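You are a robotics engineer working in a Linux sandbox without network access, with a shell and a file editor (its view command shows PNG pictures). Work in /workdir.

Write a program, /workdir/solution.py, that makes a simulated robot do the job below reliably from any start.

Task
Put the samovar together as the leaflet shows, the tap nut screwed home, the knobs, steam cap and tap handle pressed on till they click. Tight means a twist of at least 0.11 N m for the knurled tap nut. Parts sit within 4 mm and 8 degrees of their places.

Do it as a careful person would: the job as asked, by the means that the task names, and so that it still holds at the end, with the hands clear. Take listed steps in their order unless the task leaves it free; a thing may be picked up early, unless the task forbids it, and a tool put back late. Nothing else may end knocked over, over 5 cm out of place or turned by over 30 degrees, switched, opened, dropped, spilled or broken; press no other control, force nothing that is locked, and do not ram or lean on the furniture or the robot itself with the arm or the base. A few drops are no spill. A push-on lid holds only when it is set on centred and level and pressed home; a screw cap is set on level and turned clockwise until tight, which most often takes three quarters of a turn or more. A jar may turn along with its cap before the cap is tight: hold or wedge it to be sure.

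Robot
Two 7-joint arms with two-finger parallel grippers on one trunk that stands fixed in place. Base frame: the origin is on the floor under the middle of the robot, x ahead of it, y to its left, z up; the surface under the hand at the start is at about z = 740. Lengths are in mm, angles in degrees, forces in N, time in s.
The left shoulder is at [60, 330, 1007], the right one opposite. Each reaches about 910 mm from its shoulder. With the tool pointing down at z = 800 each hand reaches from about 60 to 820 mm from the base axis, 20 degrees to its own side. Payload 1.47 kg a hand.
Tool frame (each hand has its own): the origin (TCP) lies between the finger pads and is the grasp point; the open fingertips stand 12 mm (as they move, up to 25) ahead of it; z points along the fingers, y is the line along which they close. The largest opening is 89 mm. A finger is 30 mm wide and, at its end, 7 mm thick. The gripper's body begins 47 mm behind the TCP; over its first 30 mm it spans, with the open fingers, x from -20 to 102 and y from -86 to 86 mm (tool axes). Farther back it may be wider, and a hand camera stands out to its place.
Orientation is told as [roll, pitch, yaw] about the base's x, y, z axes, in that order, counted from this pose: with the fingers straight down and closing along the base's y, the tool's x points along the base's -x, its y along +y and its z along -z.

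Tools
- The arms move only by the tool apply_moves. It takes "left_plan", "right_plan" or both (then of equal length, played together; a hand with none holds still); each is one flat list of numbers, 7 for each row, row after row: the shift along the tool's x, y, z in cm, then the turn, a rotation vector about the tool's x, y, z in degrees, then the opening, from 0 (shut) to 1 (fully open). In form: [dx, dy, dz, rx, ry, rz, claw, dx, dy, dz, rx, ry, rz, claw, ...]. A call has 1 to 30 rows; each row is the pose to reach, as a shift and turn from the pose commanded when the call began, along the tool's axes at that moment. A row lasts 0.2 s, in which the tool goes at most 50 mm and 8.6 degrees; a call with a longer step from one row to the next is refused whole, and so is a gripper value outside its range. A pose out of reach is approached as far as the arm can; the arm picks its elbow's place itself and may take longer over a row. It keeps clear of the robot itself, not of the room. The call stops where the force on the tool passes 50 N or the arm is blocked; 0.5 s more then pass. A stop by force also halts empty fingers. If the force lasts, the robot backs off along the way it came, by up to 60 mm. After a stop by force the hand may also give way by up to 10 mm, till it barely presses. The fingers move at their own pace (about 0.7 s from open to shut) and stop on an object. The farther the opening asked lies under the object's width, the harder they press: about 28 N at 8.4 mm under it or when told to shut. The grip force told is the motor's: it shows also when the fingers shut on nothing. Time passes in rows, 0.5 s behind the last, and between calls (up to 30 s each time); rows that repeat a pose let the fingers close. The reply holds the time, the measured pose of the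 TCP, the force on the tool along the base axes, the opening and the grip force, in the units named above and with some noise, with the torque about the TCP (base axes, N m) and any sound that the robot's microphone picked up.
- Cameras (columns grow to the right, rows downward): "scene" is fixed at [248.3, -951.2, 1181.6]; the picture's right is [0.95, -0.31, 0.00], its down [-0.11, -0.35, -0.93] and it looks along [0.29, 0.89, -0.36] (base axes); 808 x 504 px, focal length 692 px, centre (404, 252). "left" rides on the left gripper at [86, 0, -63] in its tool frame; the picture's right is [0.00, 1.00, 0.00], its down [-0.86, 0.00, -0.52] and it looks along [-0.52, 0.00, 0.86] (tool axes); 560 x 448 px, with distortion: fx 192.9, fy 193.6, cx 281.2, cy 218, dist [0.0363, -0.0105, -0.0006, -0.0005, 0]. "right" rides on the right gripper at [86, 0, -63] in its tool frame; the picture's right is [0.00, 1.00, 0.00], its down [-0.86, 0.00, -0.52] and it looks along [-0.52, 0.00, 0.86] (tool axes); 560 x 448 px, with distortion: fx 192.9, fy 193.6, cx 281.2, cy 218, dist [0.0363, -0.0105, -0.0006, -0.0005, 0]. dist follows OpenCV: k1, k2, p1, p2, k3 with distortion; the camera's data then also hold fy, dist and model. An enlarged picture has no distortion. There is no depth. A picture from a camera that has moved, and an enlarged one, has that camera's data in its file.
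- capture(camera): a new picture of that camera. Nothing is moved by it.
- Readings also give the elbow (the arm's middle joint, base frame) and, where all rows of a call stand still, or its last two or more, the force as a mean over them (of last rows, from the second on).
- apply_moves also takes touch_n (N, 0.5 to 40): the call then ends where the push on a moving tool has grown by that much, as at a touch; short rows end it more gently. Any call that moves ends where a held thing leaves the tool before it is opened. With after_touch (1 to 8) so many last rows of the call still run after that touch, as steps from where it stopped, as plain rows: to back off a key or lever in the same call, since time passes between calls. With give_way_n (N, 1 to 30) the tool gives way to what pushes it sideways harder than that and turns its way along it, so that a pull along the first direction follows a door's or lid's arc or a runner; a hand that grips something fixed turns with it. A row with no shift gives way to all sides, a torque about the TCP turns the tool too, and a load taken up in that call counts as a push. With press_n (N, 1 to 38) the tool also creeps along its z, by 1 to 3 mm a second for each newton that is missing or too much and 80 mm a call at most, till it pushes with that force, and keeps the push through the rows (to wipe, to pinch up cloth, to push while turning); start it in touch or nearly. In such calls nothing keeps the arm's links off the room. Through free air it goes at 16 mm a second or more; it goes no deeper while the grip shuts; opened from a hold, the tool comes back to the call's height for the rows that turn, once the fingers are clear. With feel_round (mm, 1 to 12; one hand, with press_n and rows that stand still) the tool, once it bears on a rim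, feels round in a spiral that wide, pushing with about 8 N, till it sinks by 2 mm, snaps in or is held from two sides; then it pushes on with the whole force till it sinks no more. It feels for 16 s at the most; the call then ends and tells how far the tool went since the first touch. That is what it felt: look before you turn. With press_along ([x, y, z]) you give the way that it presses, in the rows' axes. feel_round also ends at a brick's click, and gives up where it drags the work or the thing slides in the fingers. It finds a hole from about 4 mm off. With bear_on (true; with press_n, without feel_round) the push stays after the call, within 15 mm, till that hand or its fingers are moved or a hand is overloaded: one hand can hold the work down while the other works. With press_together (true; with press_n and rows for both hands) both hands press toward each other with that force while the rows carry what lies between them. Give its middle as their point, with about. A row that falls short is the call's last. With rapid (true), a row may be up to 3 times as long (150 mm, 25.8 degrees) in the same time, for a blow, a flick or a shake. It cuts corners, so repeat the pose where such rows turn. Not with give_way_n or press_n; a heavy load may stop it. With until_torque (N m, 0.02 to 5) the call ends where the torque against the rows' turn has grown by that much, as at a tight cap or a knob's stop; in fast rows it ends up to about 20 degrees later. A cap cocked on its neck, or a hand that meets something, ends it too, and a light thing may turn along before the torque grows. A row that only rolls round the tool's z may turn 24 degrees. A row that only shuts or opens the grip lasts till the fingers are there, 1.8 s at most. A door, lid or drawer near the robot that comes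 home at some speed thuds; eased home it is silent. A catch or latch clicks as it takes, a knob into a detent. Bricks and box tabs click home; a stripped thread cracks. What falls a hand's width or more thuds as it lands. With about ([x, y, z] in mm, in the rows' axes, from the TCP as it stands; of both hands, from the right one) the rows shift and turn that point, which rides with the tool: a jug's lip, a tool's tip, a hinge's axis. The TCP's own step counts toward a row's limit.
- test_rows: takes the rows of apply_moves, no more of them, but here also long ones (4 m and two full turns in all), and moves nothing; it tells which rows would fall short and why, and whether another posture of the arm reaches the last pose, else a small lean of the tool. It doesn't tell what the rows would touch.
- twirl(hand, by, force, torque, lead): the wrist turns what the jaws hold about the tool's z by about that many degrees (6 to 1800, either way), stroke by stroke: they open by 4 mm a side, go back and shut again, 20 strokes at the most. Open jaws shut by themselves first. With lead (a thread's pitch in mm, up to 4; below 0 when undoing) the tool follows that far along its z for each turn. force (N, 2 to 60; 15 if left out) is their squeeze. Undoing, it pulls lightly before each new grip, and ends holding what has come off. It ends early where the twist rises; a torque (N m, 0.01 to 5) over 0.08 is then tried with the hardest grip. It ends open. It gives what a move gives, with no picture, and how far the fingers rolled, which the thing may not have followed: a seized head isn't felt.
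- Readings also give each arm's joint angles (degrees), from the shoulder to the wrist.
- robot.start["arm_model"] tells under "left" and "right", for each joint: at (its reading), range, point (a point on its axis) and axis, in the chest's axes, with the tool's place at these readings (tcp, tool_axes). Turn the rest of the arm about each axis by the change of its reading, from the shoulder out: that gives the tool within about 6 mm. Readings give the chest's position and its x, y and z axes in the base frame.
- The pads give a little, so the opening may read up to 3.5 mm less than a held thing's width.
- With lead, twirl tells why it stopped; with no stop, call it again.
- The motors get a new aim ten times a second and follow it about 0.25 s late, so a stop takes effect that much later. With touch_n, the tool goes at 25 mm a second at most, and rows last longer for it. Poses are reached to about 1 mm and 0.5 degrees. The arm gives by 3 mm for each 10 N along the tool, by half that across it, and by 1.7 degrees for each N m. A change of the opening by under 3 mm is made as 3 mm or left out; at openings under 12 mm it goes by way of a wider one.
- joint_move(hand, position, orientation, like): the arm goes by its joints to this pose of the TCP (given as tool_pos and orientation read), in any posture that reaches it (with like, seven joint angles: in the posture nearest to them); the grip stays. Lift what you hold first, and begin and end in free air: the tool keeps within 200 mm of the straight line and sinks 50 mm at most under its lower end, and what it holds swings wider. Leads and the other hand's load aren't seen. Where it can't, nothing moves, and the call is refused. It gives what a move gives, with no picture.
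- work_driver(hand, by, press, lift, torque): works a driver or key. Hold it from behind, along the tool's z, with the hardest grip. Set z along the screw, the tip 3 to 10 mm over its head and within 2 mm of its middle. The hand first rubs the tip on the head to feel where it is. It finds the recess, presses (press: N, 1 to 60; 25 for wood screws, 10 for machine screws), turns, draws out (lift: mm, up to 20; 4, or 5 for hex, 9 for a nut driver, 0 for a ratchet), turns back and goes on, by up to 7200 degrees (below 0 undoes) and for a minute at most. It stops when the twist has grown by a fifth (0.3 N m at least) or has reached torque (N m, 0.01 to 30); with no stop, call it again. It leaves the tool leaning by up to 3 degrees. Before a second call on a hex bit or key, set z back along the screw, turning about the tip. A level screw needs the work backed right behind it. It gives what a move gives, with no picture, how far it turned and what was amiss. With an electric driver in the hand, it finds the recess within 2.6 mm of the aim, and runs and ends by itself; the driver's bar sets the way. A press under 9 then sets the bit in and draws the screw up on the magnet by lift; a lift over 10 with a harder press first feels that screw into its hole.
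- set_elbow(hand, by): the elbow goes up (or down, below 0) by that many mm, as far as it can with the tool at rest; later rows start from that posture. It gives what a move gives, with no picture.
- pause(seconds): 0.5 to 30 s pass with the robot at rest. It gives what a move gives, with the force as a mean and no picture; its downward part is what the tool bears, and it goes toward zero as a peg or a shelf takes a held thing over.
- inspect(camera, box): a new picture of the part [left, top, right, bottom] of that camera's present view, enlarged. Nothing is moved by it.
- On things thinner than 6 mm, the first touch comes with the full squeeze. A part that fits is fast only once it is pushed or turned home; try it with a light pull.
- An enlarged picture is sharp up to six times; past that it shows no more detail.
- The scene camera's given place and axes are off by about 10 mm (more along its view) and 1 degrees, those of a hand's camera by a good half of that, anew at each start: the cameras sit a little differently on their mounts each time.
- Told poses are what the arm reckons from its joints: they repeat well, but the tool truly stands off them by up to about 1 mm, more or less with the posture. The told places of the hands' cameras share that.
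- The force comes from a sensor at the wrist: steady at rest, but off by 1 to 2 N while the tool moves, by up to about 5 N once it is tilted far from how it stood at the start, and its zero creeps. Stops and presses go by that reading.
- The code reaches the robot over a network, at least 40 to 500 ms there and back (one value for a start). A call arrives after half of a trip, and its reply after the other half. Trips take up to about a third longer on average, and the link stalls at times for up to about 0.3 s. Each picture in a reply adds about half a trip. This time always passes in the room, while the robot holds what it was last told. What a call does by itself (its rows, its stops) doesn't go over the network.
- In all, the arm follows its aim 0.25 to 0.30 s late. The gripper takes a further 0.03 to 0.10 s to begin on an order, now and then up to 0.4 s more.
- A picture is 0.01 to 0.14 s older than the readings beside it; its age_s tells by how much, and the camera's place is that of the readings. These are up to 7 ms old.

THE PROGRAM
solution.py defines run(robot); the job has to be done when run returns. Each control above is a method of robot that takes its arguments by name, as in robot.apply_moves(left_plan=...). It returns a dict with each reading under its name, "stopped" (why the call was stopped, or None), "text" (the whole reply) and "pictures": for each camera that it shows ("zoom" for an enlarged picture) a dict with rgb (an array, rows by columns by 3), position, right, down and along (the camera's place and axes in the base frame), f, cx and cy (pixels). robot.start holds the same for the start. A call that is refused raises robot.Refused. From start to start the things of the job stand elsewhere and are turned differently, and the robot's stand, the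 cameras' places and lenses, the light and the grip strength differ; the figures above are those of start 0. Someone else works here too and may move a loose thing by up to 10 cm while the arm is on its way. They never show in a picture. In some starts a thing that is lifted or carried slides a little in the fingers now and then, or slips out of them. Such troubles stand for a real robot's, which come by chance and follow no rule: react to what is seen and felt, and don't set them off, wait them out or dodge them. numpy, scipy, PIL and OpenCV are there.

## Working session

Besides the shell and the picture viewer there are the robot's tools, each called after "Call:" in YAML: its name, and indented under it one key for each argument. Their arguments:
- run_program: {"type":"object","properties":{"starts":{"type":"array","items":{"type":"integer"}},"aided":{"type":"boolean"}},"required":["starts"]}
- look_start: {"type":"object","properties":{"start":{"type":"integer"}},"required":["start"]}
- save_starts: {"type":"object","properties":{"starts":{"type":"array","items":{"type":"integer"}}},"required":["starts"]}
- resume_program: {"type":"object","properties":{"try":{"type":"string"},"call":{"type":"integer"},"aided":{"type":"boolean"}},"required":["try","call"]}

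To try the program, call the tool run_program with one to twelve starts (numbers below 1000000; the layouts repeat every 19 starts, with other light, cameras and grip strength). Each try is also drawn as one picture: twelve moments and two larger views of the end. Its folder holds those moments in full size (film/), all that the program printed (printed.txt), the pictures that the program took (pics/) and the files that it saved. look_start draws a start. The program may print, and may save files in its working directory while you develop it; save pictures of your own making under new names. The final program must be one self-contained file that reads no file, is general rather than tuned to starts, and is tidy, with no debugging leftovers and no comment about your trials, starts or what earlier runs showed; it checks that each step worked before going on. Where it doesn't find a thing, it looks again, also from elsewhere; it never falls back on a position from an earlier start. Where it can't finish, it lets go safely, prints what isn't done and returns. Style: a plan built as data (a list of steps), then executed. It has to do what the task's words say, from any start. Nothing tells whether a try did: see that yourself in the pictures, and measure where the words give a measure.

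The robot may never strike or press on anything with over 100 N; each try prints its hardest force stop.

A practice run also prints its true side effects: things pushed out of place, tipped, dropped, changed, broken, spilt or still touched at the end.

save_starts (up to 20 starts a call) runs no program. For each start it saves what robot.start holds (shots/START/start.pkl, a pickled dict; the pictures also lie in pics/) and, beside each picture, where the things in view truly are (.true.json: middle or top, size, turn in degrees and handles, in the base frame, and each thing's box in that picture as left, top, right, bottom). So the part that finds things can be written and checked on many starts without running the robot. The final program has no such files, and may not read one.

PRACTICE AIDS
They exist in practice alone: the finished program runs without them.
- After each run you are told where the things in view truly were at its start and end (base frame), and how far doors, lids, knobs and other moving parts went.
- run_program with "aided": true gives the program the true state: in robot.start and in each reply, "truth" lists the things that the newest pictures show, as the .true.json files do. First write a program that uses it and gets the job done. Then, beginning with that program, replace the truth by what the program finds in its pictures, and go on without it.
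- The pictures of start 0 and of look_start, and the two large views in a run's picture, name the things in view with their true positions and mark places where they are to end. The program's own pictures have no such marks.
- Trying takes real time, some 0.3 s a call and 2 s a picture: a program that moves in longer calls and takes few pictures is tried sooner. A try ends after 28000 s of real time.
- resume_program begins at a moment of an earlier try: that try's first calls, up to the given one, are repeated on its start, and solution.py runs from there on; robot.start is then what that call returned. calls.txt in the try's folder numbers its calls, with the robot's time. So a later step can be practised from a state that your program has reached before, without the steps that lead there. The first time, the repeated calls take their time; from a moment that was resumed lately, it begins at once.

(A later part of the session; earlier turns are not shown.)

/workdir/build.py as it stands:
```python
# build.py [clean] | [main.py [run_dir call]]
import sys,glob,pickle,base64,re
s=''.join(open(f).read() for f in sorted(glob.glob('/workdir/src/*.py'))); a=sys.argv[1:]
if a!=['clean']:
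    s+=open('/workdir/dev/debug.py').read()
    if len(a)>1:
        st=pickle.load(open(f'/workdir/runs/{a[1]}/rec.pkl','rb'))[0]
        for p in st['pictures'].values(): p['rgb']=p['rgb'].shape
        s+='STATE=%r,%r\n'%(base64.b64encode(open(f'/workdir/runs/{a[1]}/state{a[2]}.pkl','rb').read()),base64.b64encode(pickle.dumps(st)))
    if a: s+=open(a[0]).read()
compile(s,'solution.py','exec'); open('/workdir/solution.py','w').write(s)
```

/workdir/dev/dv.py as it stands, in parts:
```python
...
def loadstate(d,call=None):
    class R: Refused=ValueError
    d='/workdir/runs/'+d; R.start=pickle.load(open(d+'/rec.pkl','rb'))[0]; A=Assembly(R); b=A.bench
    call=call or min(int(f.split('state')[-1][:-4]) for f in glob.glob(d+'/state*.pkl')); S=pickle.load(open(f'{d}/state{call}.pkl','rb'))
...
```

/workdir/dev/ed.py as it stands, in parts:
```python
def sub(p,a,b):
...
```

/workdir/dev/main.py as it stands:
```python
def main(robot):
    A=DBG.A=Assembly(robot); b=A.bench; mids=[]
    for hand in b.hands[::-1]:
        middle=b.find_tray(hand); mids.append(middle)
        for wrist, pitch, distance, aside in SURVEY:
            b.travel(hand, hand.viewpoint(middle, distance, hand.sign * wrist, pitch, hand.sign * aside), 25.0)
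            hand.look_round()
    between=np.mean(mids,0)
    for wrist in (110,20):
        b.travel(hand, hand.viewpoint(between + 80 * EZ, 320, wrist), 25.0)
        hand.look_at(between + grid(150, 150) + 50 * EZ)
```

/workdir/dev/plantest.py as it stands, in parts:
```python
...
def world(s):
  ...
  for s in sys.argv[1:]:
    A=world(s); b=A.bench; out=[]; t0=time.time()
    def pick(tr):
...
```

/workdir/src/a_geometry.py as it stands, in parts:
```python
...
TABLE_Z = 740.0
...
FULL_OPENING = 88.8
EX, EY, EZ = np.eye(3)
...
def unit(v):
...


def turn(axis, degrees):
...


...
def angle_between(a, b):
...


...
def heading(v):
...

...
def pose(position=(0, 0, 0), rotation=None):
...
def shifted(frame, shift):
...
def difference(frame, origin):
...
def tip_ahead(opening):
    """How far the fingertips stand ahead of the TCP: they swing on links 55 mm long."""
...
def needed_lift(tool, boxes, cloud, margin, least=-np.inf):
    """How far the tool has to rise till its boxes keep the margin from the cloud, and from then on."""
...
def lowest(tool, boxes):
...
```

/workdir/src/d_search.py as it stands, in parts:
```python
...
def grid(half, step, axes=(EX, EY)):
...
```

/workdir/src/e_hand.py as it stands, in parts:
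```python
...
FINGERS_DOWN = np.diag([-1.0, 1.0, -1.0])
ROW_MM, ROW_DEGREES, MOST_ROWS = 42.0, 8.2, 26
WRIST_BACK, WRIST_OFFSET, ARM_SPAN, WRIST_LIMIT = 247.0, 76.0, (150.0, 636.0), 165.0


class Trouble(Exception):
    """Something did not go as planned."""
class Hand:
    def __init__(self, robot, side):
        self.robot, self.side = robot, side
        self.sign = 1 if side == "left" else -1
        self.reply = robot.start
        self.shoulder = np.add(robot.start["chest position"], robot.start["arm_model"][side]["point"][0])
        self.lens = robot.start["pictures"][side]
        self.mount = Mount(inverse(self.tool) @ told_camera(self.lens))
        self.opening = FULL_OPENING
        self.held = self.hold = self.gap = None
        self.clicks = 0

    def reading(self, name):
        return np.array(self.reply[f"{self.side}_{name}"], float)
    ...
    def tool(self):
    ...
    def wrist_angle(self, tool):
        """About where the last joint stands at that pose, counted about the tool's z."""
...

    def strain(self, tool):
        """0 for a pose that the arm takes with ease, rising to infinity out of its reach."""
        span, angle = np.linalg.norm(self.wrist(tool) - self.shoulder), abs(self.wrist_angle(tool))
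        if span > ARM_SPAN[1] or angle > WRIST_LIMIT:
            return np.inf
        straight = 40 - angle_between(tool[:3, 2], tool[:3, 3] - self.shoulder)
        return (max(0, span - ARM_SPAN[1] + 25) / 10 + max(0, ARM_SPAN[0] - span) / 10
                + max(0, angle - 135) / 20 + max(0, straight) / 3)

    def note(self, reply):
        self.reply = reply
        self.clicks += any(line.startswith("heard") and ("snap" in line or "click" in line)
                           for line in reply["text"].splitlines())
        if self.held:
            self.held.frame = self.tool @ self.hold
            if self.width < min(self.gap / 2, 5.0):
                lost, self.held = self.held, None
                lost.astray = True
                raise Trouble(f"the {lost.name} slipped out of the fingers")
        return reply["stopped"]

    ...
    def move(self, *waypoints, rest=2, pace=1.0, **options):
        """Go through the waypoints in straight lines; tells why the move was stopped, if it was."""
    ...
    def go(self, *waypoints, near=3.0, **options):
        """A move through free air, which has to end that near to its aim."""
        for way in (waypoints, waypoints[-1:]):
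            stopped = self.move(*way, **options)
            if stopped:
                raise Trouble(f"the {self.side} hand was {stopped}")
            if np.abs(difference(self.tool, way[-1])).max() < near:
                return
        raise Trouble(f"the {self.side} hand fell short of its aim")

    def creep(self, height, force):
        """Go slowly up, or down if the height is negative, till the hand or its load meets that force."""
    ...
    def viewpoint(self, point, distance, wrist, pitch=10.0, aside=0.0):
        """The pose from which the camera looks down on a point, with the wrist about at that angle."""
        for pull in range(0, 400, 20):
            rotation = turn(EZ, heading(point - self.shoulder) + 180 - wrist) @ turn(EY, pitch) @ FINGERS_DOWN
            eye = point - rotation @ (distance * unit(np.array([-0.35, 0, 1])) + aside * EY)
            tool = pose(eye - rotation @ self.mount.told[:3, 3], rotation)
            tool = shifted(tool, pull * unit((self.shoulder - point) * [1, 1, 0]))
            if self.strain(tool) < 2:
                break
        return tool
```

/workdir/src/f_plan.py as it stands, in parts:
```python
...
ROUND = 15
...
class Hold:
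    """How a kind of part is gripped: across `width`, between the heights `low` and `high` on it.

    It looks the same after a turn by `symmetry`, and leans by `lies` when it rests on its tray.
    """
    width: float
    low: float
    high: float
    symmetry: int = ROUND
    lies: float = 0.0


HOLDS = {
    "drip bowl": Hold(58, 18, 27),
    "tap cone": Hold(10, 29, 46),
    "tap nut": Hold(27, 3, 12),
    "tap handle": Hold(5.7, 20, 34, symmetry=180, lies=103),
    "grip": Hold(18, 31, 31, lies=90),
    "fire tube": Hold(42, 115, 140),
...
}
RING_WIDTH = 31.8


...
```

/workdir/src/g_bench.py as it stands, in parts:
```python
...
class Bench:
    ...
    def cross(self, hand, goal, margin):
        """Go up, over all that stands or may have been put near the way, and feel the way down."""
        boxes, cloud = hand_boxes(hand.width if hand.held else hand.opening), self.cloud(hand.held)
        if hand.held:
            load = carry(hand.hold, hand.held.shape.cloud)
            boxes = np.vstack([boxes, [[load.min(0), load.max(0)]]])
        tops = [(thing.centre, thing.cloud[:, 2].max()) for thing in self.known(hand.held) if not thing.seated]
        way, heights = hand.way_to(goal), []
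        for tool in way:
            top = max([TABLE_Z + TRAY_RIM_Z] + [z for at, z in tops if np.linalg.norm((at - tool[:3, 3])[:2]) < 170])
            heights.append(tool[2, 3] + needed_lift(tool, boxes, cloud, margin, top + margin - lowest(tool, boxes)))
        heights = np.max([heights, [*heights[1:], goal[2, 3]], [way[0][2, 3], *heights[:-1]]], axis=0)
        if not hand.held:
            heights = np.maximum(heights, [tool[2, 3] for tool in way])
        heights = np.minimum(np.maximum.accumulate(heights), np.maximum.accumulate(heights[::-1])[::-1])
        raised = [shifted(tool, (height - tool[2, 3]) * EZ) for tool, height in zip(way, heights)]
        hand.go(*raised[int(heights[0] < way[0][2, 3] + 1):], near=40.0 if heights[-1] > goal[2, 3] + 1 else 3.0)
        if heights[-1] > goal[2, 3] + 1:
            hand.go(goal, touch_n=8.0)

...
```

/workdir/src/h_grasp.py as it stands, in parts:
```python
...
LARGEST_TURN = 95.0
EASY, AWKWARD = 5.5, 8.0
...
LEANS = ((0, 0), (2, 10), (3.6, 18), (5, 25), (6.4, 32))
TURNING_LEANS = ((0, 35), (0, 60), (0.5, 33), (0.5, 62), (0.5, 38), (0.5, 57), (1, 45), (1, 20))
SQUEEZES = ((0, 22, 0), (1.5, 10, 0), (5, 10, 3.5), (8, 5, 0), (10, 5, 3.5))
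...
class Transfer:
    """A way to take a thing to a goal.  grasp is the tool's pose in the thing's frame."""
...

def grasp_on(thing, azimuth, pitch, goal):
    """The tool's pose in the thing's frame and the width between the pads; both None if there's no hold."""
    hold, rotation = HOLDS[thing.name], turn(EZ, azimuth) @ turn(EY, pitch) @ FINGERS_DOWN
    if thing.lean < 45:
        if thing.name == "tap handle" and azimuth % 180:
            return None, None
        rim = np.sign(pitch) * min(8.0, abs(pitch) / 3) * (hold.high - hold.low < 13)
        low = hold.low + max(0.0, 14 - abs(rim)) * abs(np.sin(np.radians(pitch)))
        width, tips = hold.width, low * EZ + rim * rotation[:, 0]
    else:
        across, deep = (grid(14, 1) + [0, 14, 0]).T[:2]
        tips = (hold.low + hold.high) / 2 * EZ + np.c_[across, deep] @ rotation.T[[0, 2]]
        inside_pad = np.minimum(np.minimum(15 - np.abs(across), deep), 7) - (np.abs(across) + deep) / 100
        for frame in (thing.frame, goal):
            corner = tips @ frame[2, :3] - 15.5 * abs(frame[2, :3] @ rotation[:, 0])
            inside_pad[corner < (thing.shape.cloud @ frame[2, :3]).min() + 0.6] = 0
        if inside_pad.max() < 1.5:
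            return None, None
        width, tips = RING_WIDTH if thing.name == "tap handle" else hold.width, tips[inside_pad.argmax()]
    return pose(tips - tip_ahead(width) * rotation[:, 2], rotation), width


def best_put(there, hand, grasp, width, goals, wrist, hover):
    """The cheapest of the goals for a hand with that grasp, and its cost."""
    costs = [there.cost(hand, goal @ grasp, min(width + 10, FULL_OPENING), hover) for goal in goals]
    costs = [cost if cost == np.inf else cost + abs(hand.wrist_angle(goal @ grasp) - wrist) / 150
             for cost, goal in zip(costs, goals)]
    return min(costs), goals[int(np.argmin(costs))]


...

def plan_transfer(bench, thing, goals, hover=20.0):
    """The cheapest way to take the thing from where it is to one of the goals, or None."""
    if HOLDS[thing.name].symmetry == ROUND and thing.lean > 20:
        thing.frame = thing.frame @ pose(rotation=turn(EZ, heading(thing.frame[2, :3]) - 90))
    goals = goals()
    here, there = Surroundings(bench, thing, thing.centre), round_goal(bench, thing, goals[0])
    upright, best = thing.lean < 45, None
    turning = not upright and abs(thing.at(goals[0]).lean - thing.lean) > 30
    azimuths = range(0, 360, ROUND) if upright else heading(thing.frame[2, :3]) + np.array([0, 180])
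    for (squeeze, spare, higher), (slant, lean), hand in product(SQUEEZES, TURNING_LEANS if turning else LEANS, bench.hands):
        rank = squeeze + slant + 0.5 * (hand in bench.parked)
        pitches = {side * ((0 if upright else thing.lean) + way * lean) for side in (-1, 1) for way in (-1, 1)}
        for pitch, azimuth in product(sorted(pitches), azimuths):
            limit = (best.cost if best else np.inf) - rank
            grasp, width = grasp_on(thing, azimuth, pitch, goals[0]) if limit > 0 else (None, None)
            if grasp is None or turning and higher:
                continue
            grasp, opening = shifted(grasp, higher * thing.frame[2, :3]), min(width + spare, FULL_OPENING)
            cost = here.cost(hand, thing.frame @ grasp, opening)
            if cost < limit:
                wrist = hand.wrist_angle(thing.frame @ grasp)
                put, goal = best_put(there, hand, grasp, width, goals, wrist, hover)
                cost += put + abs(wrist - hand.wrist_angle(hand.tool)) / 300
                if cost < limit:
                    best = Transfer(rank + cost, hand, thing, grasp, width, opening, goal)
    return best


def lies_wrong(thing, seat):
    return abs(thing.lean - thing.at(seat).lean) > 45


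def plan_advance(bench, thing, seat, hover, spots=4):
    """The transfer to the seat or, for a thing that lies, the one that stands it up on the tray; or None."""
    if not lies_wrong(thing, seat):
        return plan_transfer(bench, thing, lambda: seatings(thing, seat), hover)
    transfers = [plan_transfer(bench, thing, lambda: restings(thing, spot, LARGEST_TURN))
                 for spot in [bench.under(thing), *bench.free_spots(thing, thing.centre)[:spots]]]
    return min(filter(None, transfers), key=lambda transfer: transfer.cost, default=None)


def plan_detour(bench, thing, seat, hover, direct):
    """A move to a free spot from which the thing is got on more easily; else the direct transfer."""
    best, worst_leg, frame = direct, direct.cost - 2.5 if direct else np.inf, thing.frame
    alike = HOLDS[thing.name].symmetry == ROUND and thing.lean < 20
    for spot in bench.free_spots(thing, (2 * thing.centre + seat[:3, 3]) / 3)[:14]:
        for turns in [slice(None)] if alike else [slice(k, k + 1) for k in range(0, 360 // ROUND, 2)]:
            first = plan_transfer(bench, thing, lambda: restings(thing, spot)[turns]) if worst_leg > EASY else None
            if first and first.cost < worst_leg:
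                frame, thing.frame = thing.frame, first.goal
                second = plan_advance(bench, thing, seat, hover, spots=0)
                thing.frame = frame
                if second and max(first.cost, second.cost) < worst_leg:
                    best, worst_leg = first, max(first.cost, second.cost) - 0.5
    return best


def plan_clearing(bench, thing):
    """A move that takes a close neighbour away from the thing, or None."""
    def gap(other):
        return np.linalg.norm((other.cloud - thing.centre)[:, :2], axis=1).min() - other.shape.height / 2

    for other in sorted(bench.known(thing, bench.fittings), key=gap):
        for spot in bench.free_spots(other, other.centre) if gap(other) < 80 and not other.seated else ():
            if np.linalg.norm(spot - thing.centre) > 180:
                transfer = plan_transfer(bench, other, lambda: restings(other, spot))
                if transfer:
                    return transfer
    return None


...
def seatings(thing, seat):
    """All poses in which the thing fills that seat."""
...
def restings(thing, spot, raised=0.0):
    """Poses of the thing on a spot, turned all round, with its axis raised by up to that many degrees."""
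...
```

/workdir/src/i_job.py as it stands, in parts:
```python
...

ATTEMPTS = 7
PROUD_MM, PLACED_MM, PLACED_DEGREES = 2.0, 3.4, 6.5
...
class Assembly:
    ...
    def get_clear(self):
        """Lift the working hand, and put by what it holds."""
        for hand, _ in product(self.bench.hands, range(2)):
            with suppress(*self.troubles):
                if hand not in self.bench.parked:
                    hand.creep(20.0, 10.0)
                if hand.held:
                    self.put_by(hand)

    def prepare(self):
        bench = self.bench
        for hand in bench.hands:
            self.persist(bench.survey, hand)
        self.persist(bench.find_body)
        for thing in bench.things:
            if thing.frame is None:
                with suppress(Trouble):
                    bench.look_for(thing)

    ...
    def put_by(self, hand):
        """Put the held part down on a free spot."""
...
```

```bash
cd /workdir; export OMP_NUM_THREADS=1; cat > /tmp/e.py <<'EOF'
exec(open('/workdir/dev/ed.py').read())
H='src/e_hand.py'
sub(H,'(150.0, 636.0), 165.0\n','(165.0, 636.0), 165.0\nELBOW_UP = [0, -35, 0, 120, 0, 90, 0]\n')
sub(H,'        self.clicks = 0\n','        self.clicks = 0\n        self.cramped, self.shunned = False, []\n')
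span(H,'    def strain(self, tool):','    def note(','''    def strain(self, tool):
        """0 for a pose that the arm takes with ease, rising to infinity out of its reach."""
        arm, angle = self.wrist(tool) - self.shoulder, abs(self.wrist_angle(tool))
        span = np.linalg.norm(arm)
        room = min(span, 2 * np.linalg.norm(arm[:2])) - ARM_SPAN[0]
        if room < 0 or span > ARM_SPAN[1] or angle > WRIST_LIMIT:
            return np.inf
        straight = 40 - angle_between(tool[:3, 2], tool[:3, 3] - self.shoulder)
        missed = sum(np.abs(np.delete(difference(tool, aim), 2)).max() < 35 for aim in self.shunned)
        return (max(0, span - ARM_SPAN[1] + 25) / 10 + max(0, 55 - room) / 10
                + max(0, angle - 135) / 20 + max(0, straight) / 3 + 10 * missed)

    def least_height(self, tool):
        """How high the tool has to pass that place, for the wrist to keep away from the shoulder."""
        arm = self.wrist(tool) - self.shoulder
        square = (ARM_SPAN[0] + 35) ** 2 - arm[:2] @ arm[:2]
        return tool[2, 3] - arm[2] + np.sqrt(square) if square > 0 else TABLE_Z

''')
sub(H,'''        raise Trouble(f"the {self.side} hand fell short of its aim")
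''','''        self.cramped = True
        self.shunned.append(waypoints[-1])
        raise Trouble(f"the {self.side} hand fell short of its aim")

    def untangle(self):
        """Lift the hand high, and take the arm to an easy posture by its joints."""
        rest, self.cramped = self.shoulder + [290, self.sign * 100, 130], False
        self.move(shifted(self.tool, (rest[2] - self.tool[2, 3]) * EZ), touch_n=10.0)
        if self.tool[2, 3] > rest[2] - 60:
            self.note(self.robot.joint_move(hand=self.side, position=rest.tolist(), like=ELBOW_UP,
                                            orientation=[0, 0, heading(self.shoulder - rest)]))
''')
span(H,'        for pull in range(0, 400, 20):',None,'''        rotation = turn(EZ, heading(point - self.shoulder) + 180 - wrist) @ turn(EY, pitch) @ FINGERS_DOWN
        eye = point - rotation @ (distance * unit(np.array([-0.35, 0, 1])) + aside * EY)
        best, inward = pose(eye - rotation @ self.mount.told[:3, 3], rotation), unit((self.shoulder - point) * [1, 1, 0])
        pull = min(range(-200, 400, 20), key=lambda pull: self.strain(shifted(best, pull * inward)) + abs(pull) / 25)
        return shifted(best, pull * inward)


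''')
B='src/g_bench.py'
sub(B,'''            heights.append(tool[2, 3] + needed_lift(tool, boxes, cloud, margin, top + margin - lowest(tool, boxes)))
''','''            lift = needed_lift(tool, boxes, cloud, margin, top + margin - lowest(tool, boxes))
            heights.append(max(tool[2, 3] + lift, hand.least_height(tool)))
''')
P='src/f_plan.py'
span(P,'    It looks the same after a turn','HOLDS = {','''    It looks the same after a turn by `symmetry`, and leans by `lies` when it rests on its tray.
    `lying` lists the ways to take it then, each as a cost, the pads' place along and beside its axis,
    the width between the pads and their turn from the axis.
    """
    width: float
    low: float
    high: float
    symmetry: int = ROUND
    lies: float = 0.0
    lying: tuple = ()


''')
sub(P,'symmetry=180, lies=103),','''symmetry=180, lies=103,
                       lying=((0, 27, 0, 31.5, 0), (2, 19, 0, 31.5, 0), (2, 35, 0, 31.5, 0), (3, -5, 0, 17, 0))),''')
sub(P,'31, 31, lies=90),','''31, 31, lies=90,
                 lying=((0, 31, 0, 18, 0), (2, 19, 0, 18, 0), (2, 43, 0, 18, 0), (3, 31, -11, 62, 90), (3, 31, 11, 62, 90))),''')
sub(P,'RING_WIDTH = 31.8\n','')
G='src/h_grasp.py'
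span(G,'def grasp_on(','def best_put','''def standing_grasps(thing, lean):
    """The ways to take an upright thing with the tool leaning so much: cost, grasp and width."""
    hold = HOLDS[thing.name]
    for pitch, azimuth in product(sorted({-lean, lean}), range(0, 360, 180 if hold.symmetry == 180 else ROUND)):
        rotation = turn(EZ, azimuth) @ turn(EY, pitch) @ FINGERS_DOWN
        rim = np.sign(pitch) * min(8.0, lean / 3) * (hold.high - hold.low < 13)
        tips = (hold.low + (14 - abs(rim)) * np.sin(np.radians(lean))) * EZ + rim * rotation[:, 0]
        yield 0.0, pose(tips - tip_ahead(hold.width) * rotation[:, 2], rotation), hold.width


def lying_grasps(thing, lean, goal):
    """The ways to take a lying thing, as deep between the pads as the floor allows, here and at the goal."""
    hold, (across, deep) = HOLDS[thing.name], (grid(14, 0.5) + [0, 14, 0]).T[:2]
    ways = hold.lying or [(0, (hold.low + hold.high) / 2, 0, hold.width, 0)]
    for way, pitch, flip in product(ways[:1] if lean > 18 else ways, sorted({-lean, lean}), (0, 180)):
        cost, along, beside, width, yaw = way
        level = thing.frame[:3, :3].T @ turn(EZ, heading(thing.frame[:3, 2]))
        rotation = level @ turn(EZ, yaw + flip) @ turn(EY, pitch) @ FINGERS_DOWN
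        tips = along * EZ + beside * level[:, 1] + np.c_[across, deep] @ rotation.T[[0, 2]]
        depth = np.minimum(np.minimum(15 - np.abs(across), deep), 7) - (np.abs(across) + deep) / 100
        for up in (thing.frame[2, :3], goal[2, :3]):
            depth[tips @ up - 15.5 * abs(up @ rotation[:, 0]) < (thing.shape.cloud @ up).min() + 0.6] = 0
        if depth.max() > 1.5:
            grasp = pose(tips[depth.argmax()] - tip_ahead(width) * rotation[:, 2], rotation)
            yield cost + 3 * max(0.0, 2.5 - depth.max()), grasp, width


''')
span(G,'    azimuths = range(0, 360, ROUND) if upright','def lies_wrong','''    leans = TURNING_LEANS if turning else LEANS
    grasps = {lean: list(standing_grasps(thing, lean) if upright else lying_grasps(thing, lean, goals[0]))
              for _, lean in leans}
    for (squeeze, spare, higher), (slant, lean), hand in product(SQUEEZES, leans, bench.hands):
        for rank, grasp, width in () if turning and higher else grasps[lean]:
            rank += squeeze + slant + 0.5 * (hand in bench.parked)
            if rank < limit:
                grasp, opening = shifted(grasp, higher * thing.frame[2, :3]), min(width + spare, FULL_OPENING)
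                cost = rank + here.cost(hand, thing.frame @ grasp, opening)
                if cost < limit:
                    wrist = hand.wrist_angle(thing.frame @ grasp)
                    put, goal = best_put(there, hand, grasp, width, goals, wrist, hover)
                    cost += put + abs(wrist - hand.wrist_angle(hand.tool)) / 300
                    if cost < limit:
                        best, limit = Transfer(cost, hand, thing, grasp, width, opening, goal), cost
    return best


''')
sub(G,'''def plan_transfer(bench, thing, goals, hover=20.0):
    """The cheapest way to take the thing from where it is to one of the goals, or None."""''','''def plan_transfer(bench, thing, goals, hover=20.0, limit=np.inf):
    """The cheapest way to take the thing from where it is to one of the goals; None if all cost over the limit."""''')
sub(G,'hover, spots=4):','hover, spots=4, limit=np.inf):')
sub(G,'seatings(thing, seat), hover)','seatings(thing, seat), hover, limit)')
sub(G,'restings(thing, spot, LARGEST_TURN))','restings(thing, spot, LARGEST_TURN), limit=limit)')
span(G,'            first = plan_transfer(bench, thing, lambda: restings(thing, spot)[turns])','def plan_clearing','''            first = worst_leg > EASY and plan_transfer(bench, thing, lambda: restings(thing, spot)[turns], limit=worst_leg)
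            if first:
                frame, thing.frame = thing.frame, first.goal
                second = plan_advance(bench, thing, seat, hover, spots=0, limit=worst_leg)
                thing.frame = frame
                if second:
                    best, worst_leg = first, max(first.cost, second.cost) - 0.5
    return best


''')
sub(G,'best, worst_leg, frame = direct, direct.cost - 2.5 if direct else np.inf, thing.frame','best, worst_leg = direct, direct.cost - 2.5 if direct else np.inf')
J='src/i_job.py'
sub(J,'ATTEMPTS = 7','ATTEMPTS = 12')
span(J,'        for hand, _ in product(self.bench.hands, range(2)):','    def prepare','''        for hand, again in product(self.bench.hands, range(3)):
            with suppress(*self.troubles):
                if hand not in self.bench.parked and not again:
                    hand.creep(20.0, 10.0)
                if hand.cramped:
                    hand.untangle()
                if hand.held:
                    self.put_by(hand)

''')
EOF
python3 /tmp/e.py; cat > dev/plan2.py <<'EOF'
# offline planner on really surveyed benches: plan2.py run_dir...
src=open('/workdir/dev/plantest.py').read().replace('A=world(s)','A=loadstate(s)'); exec(src)
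EOF
timeout 500 python3 dev/plan2.py 014_start20 014_start21 & timeout 500 python3 dev/plan2.py 014_start22 014_start31; wait
```

```text
014_start22 5s [563.  23.] 175 tap handle:r1(0,0) >152 tap handle:l6(57,-38) >20 tap handle:r2(0,0) grip:r7(0,1) basket:r6(0,0) strainer:r5(0,0)
014_start31 5s [582.  -7.] -170 tap handle:r4(60,-35) >248 tap handle:r1(0,0) grip:r6(0,0) basket:r6(0,0) strainer:r5(0,0)
014_start20 14s [433. -35.] 174 tap handle:r4(-35,60) >123 tap handle:r1(0,0) grip:r5(0,0) grip:r10(-18,-3) basket:r6(0,0)
014_start21 4s [490.  87.] 170 tap handle:r6(-35,60) >306 tap handle:r2(0,0) basket:l5(0,0)
```

```bash
cd /workdir; export OMP_NUM_THREADS=1; (timeout 550 python3 dev/plantest.py 0 4 5 6 7 8 9 10 > /tmp/a.txt 2>&1 &  timeout 550 python3 dev/plantest.py 11 13 15 16 17 18 14 > /tmp/b.txt 2>&1; wait); cat /tmp/a.txt /tmp/b.txt | cut -c1-420; python3 build.py
```

```text
0 6s [560. -16.] 88 tap handle:r1(0,0) >132 tap handle:r5(-33,62) >19 tap handle:r1(0,0) basket:r6(0,0) knob:r5(0,0)
4 16s [451. -99.] 179 tap handle:r5(-35,60) >42 tap handle:r2(0,0) grip:l7(0,0) grip:r9(-10,5) basket:r5(0,0)
5 8s [463. 100.] 176 tap nut:l6(10,10) tap handle:r2(0,0) >184 tap handle:r4(-35,60) >100 tap handle:l2(0,0) basket:l5(0,0)
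6 20s [451. -45.] -172 tap handle:r5(-35,60) >65 tap handle:r2(0,0) grip:l9(10,-5) basket:r6(0,0) knob:r5(-10,-10)
7 5s [528. -35.] 168 tap nut:r5(0,0) tap handle:r5(-35,60) >115 tap handle:r2(0,0) basket:r6(0,0) knob:r6(-10,-10)
8 6s [469.  -8.] 3 tap handle:r2(0,0) >161 tap handle:r5(-35,60) >23 tap handle:r2(0,0) grip:r6(0,0) basket:r6(0,0)
9 5s [458.  26.] 102 tap handle:l7(-35,60) >136 tap handle:l2(0,0) basket:r6(0,0) steam cap:l6(-10,-10)
10 20s [626.  53.] -180 tap handle:r1(0,0) >89 tap handle:l5(-35,60) >151 tap handle:l2(0,0) grip:l7(0,0) grip:r5(0,0) basket:l8(10,10) >179 strainer:l6(10,10) teapot lid:r7(18,18)
11 8s [604. -73.] 84 tap handle:r4(0,0) >96 tap handle:r5(-33,62) >165 tap handle:r2(0,0) grip:r5(0,0) basket:r6(0,0) lid:l5(-10,-10) teapot:l6(10,10)
13 13s [409.  83.] -8 tap handle:r6(0,0) >138 tap handle:l5(57,-38) >18 tap handle:l2(0,0) basket:r6(0,0)
15 50s [464.  -1.] -179 tap nut:l5(10,10) tap handle:r4(0,0) >96 tap handle:r4(-33,62) >97 tap handle:r2(0,0) grip:l11(-18,-3) basket:l5(0,0)
16 7s [403.  74.] 6 tap handle:r6(0,0) >137 tap handle:r5(-33,62) >20 tap handle:l2(0,0) grip:l6(0,0) grip:l6(0,0) basket:r6(0,0)
17 5s [516.  83.] -93 tap handle:r8(-35,60) >184 tap handle:r2(0,0) basket:r6(0,0) knob:r5(-10,-10) strainer:r5(0,0)
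18 5s [470. -28.] -178 tap handle:l6(57,-38) >103 tap handle:r2(0,0) basket:r6(0,0) knob:l6(10,10)
14 108s [719.  64.] 179 tap handle:r3(0,0) >135 tap handle:r4(-35,60) >141 tap handle:l2(0,0) >163 grip:r7(0,30) >148 basket:l11(18,18) lid:l6(10,10) steam cap:r8(18,18) >256 knob:l5(10,10) click knob:l(-10) knob:r10(-25,-25) click knob:r(18) crown:l6(18,18) teapot:l8(18,18) >95 strainer:l10(25,25) >227 teapot lid:l8(25,25)
```

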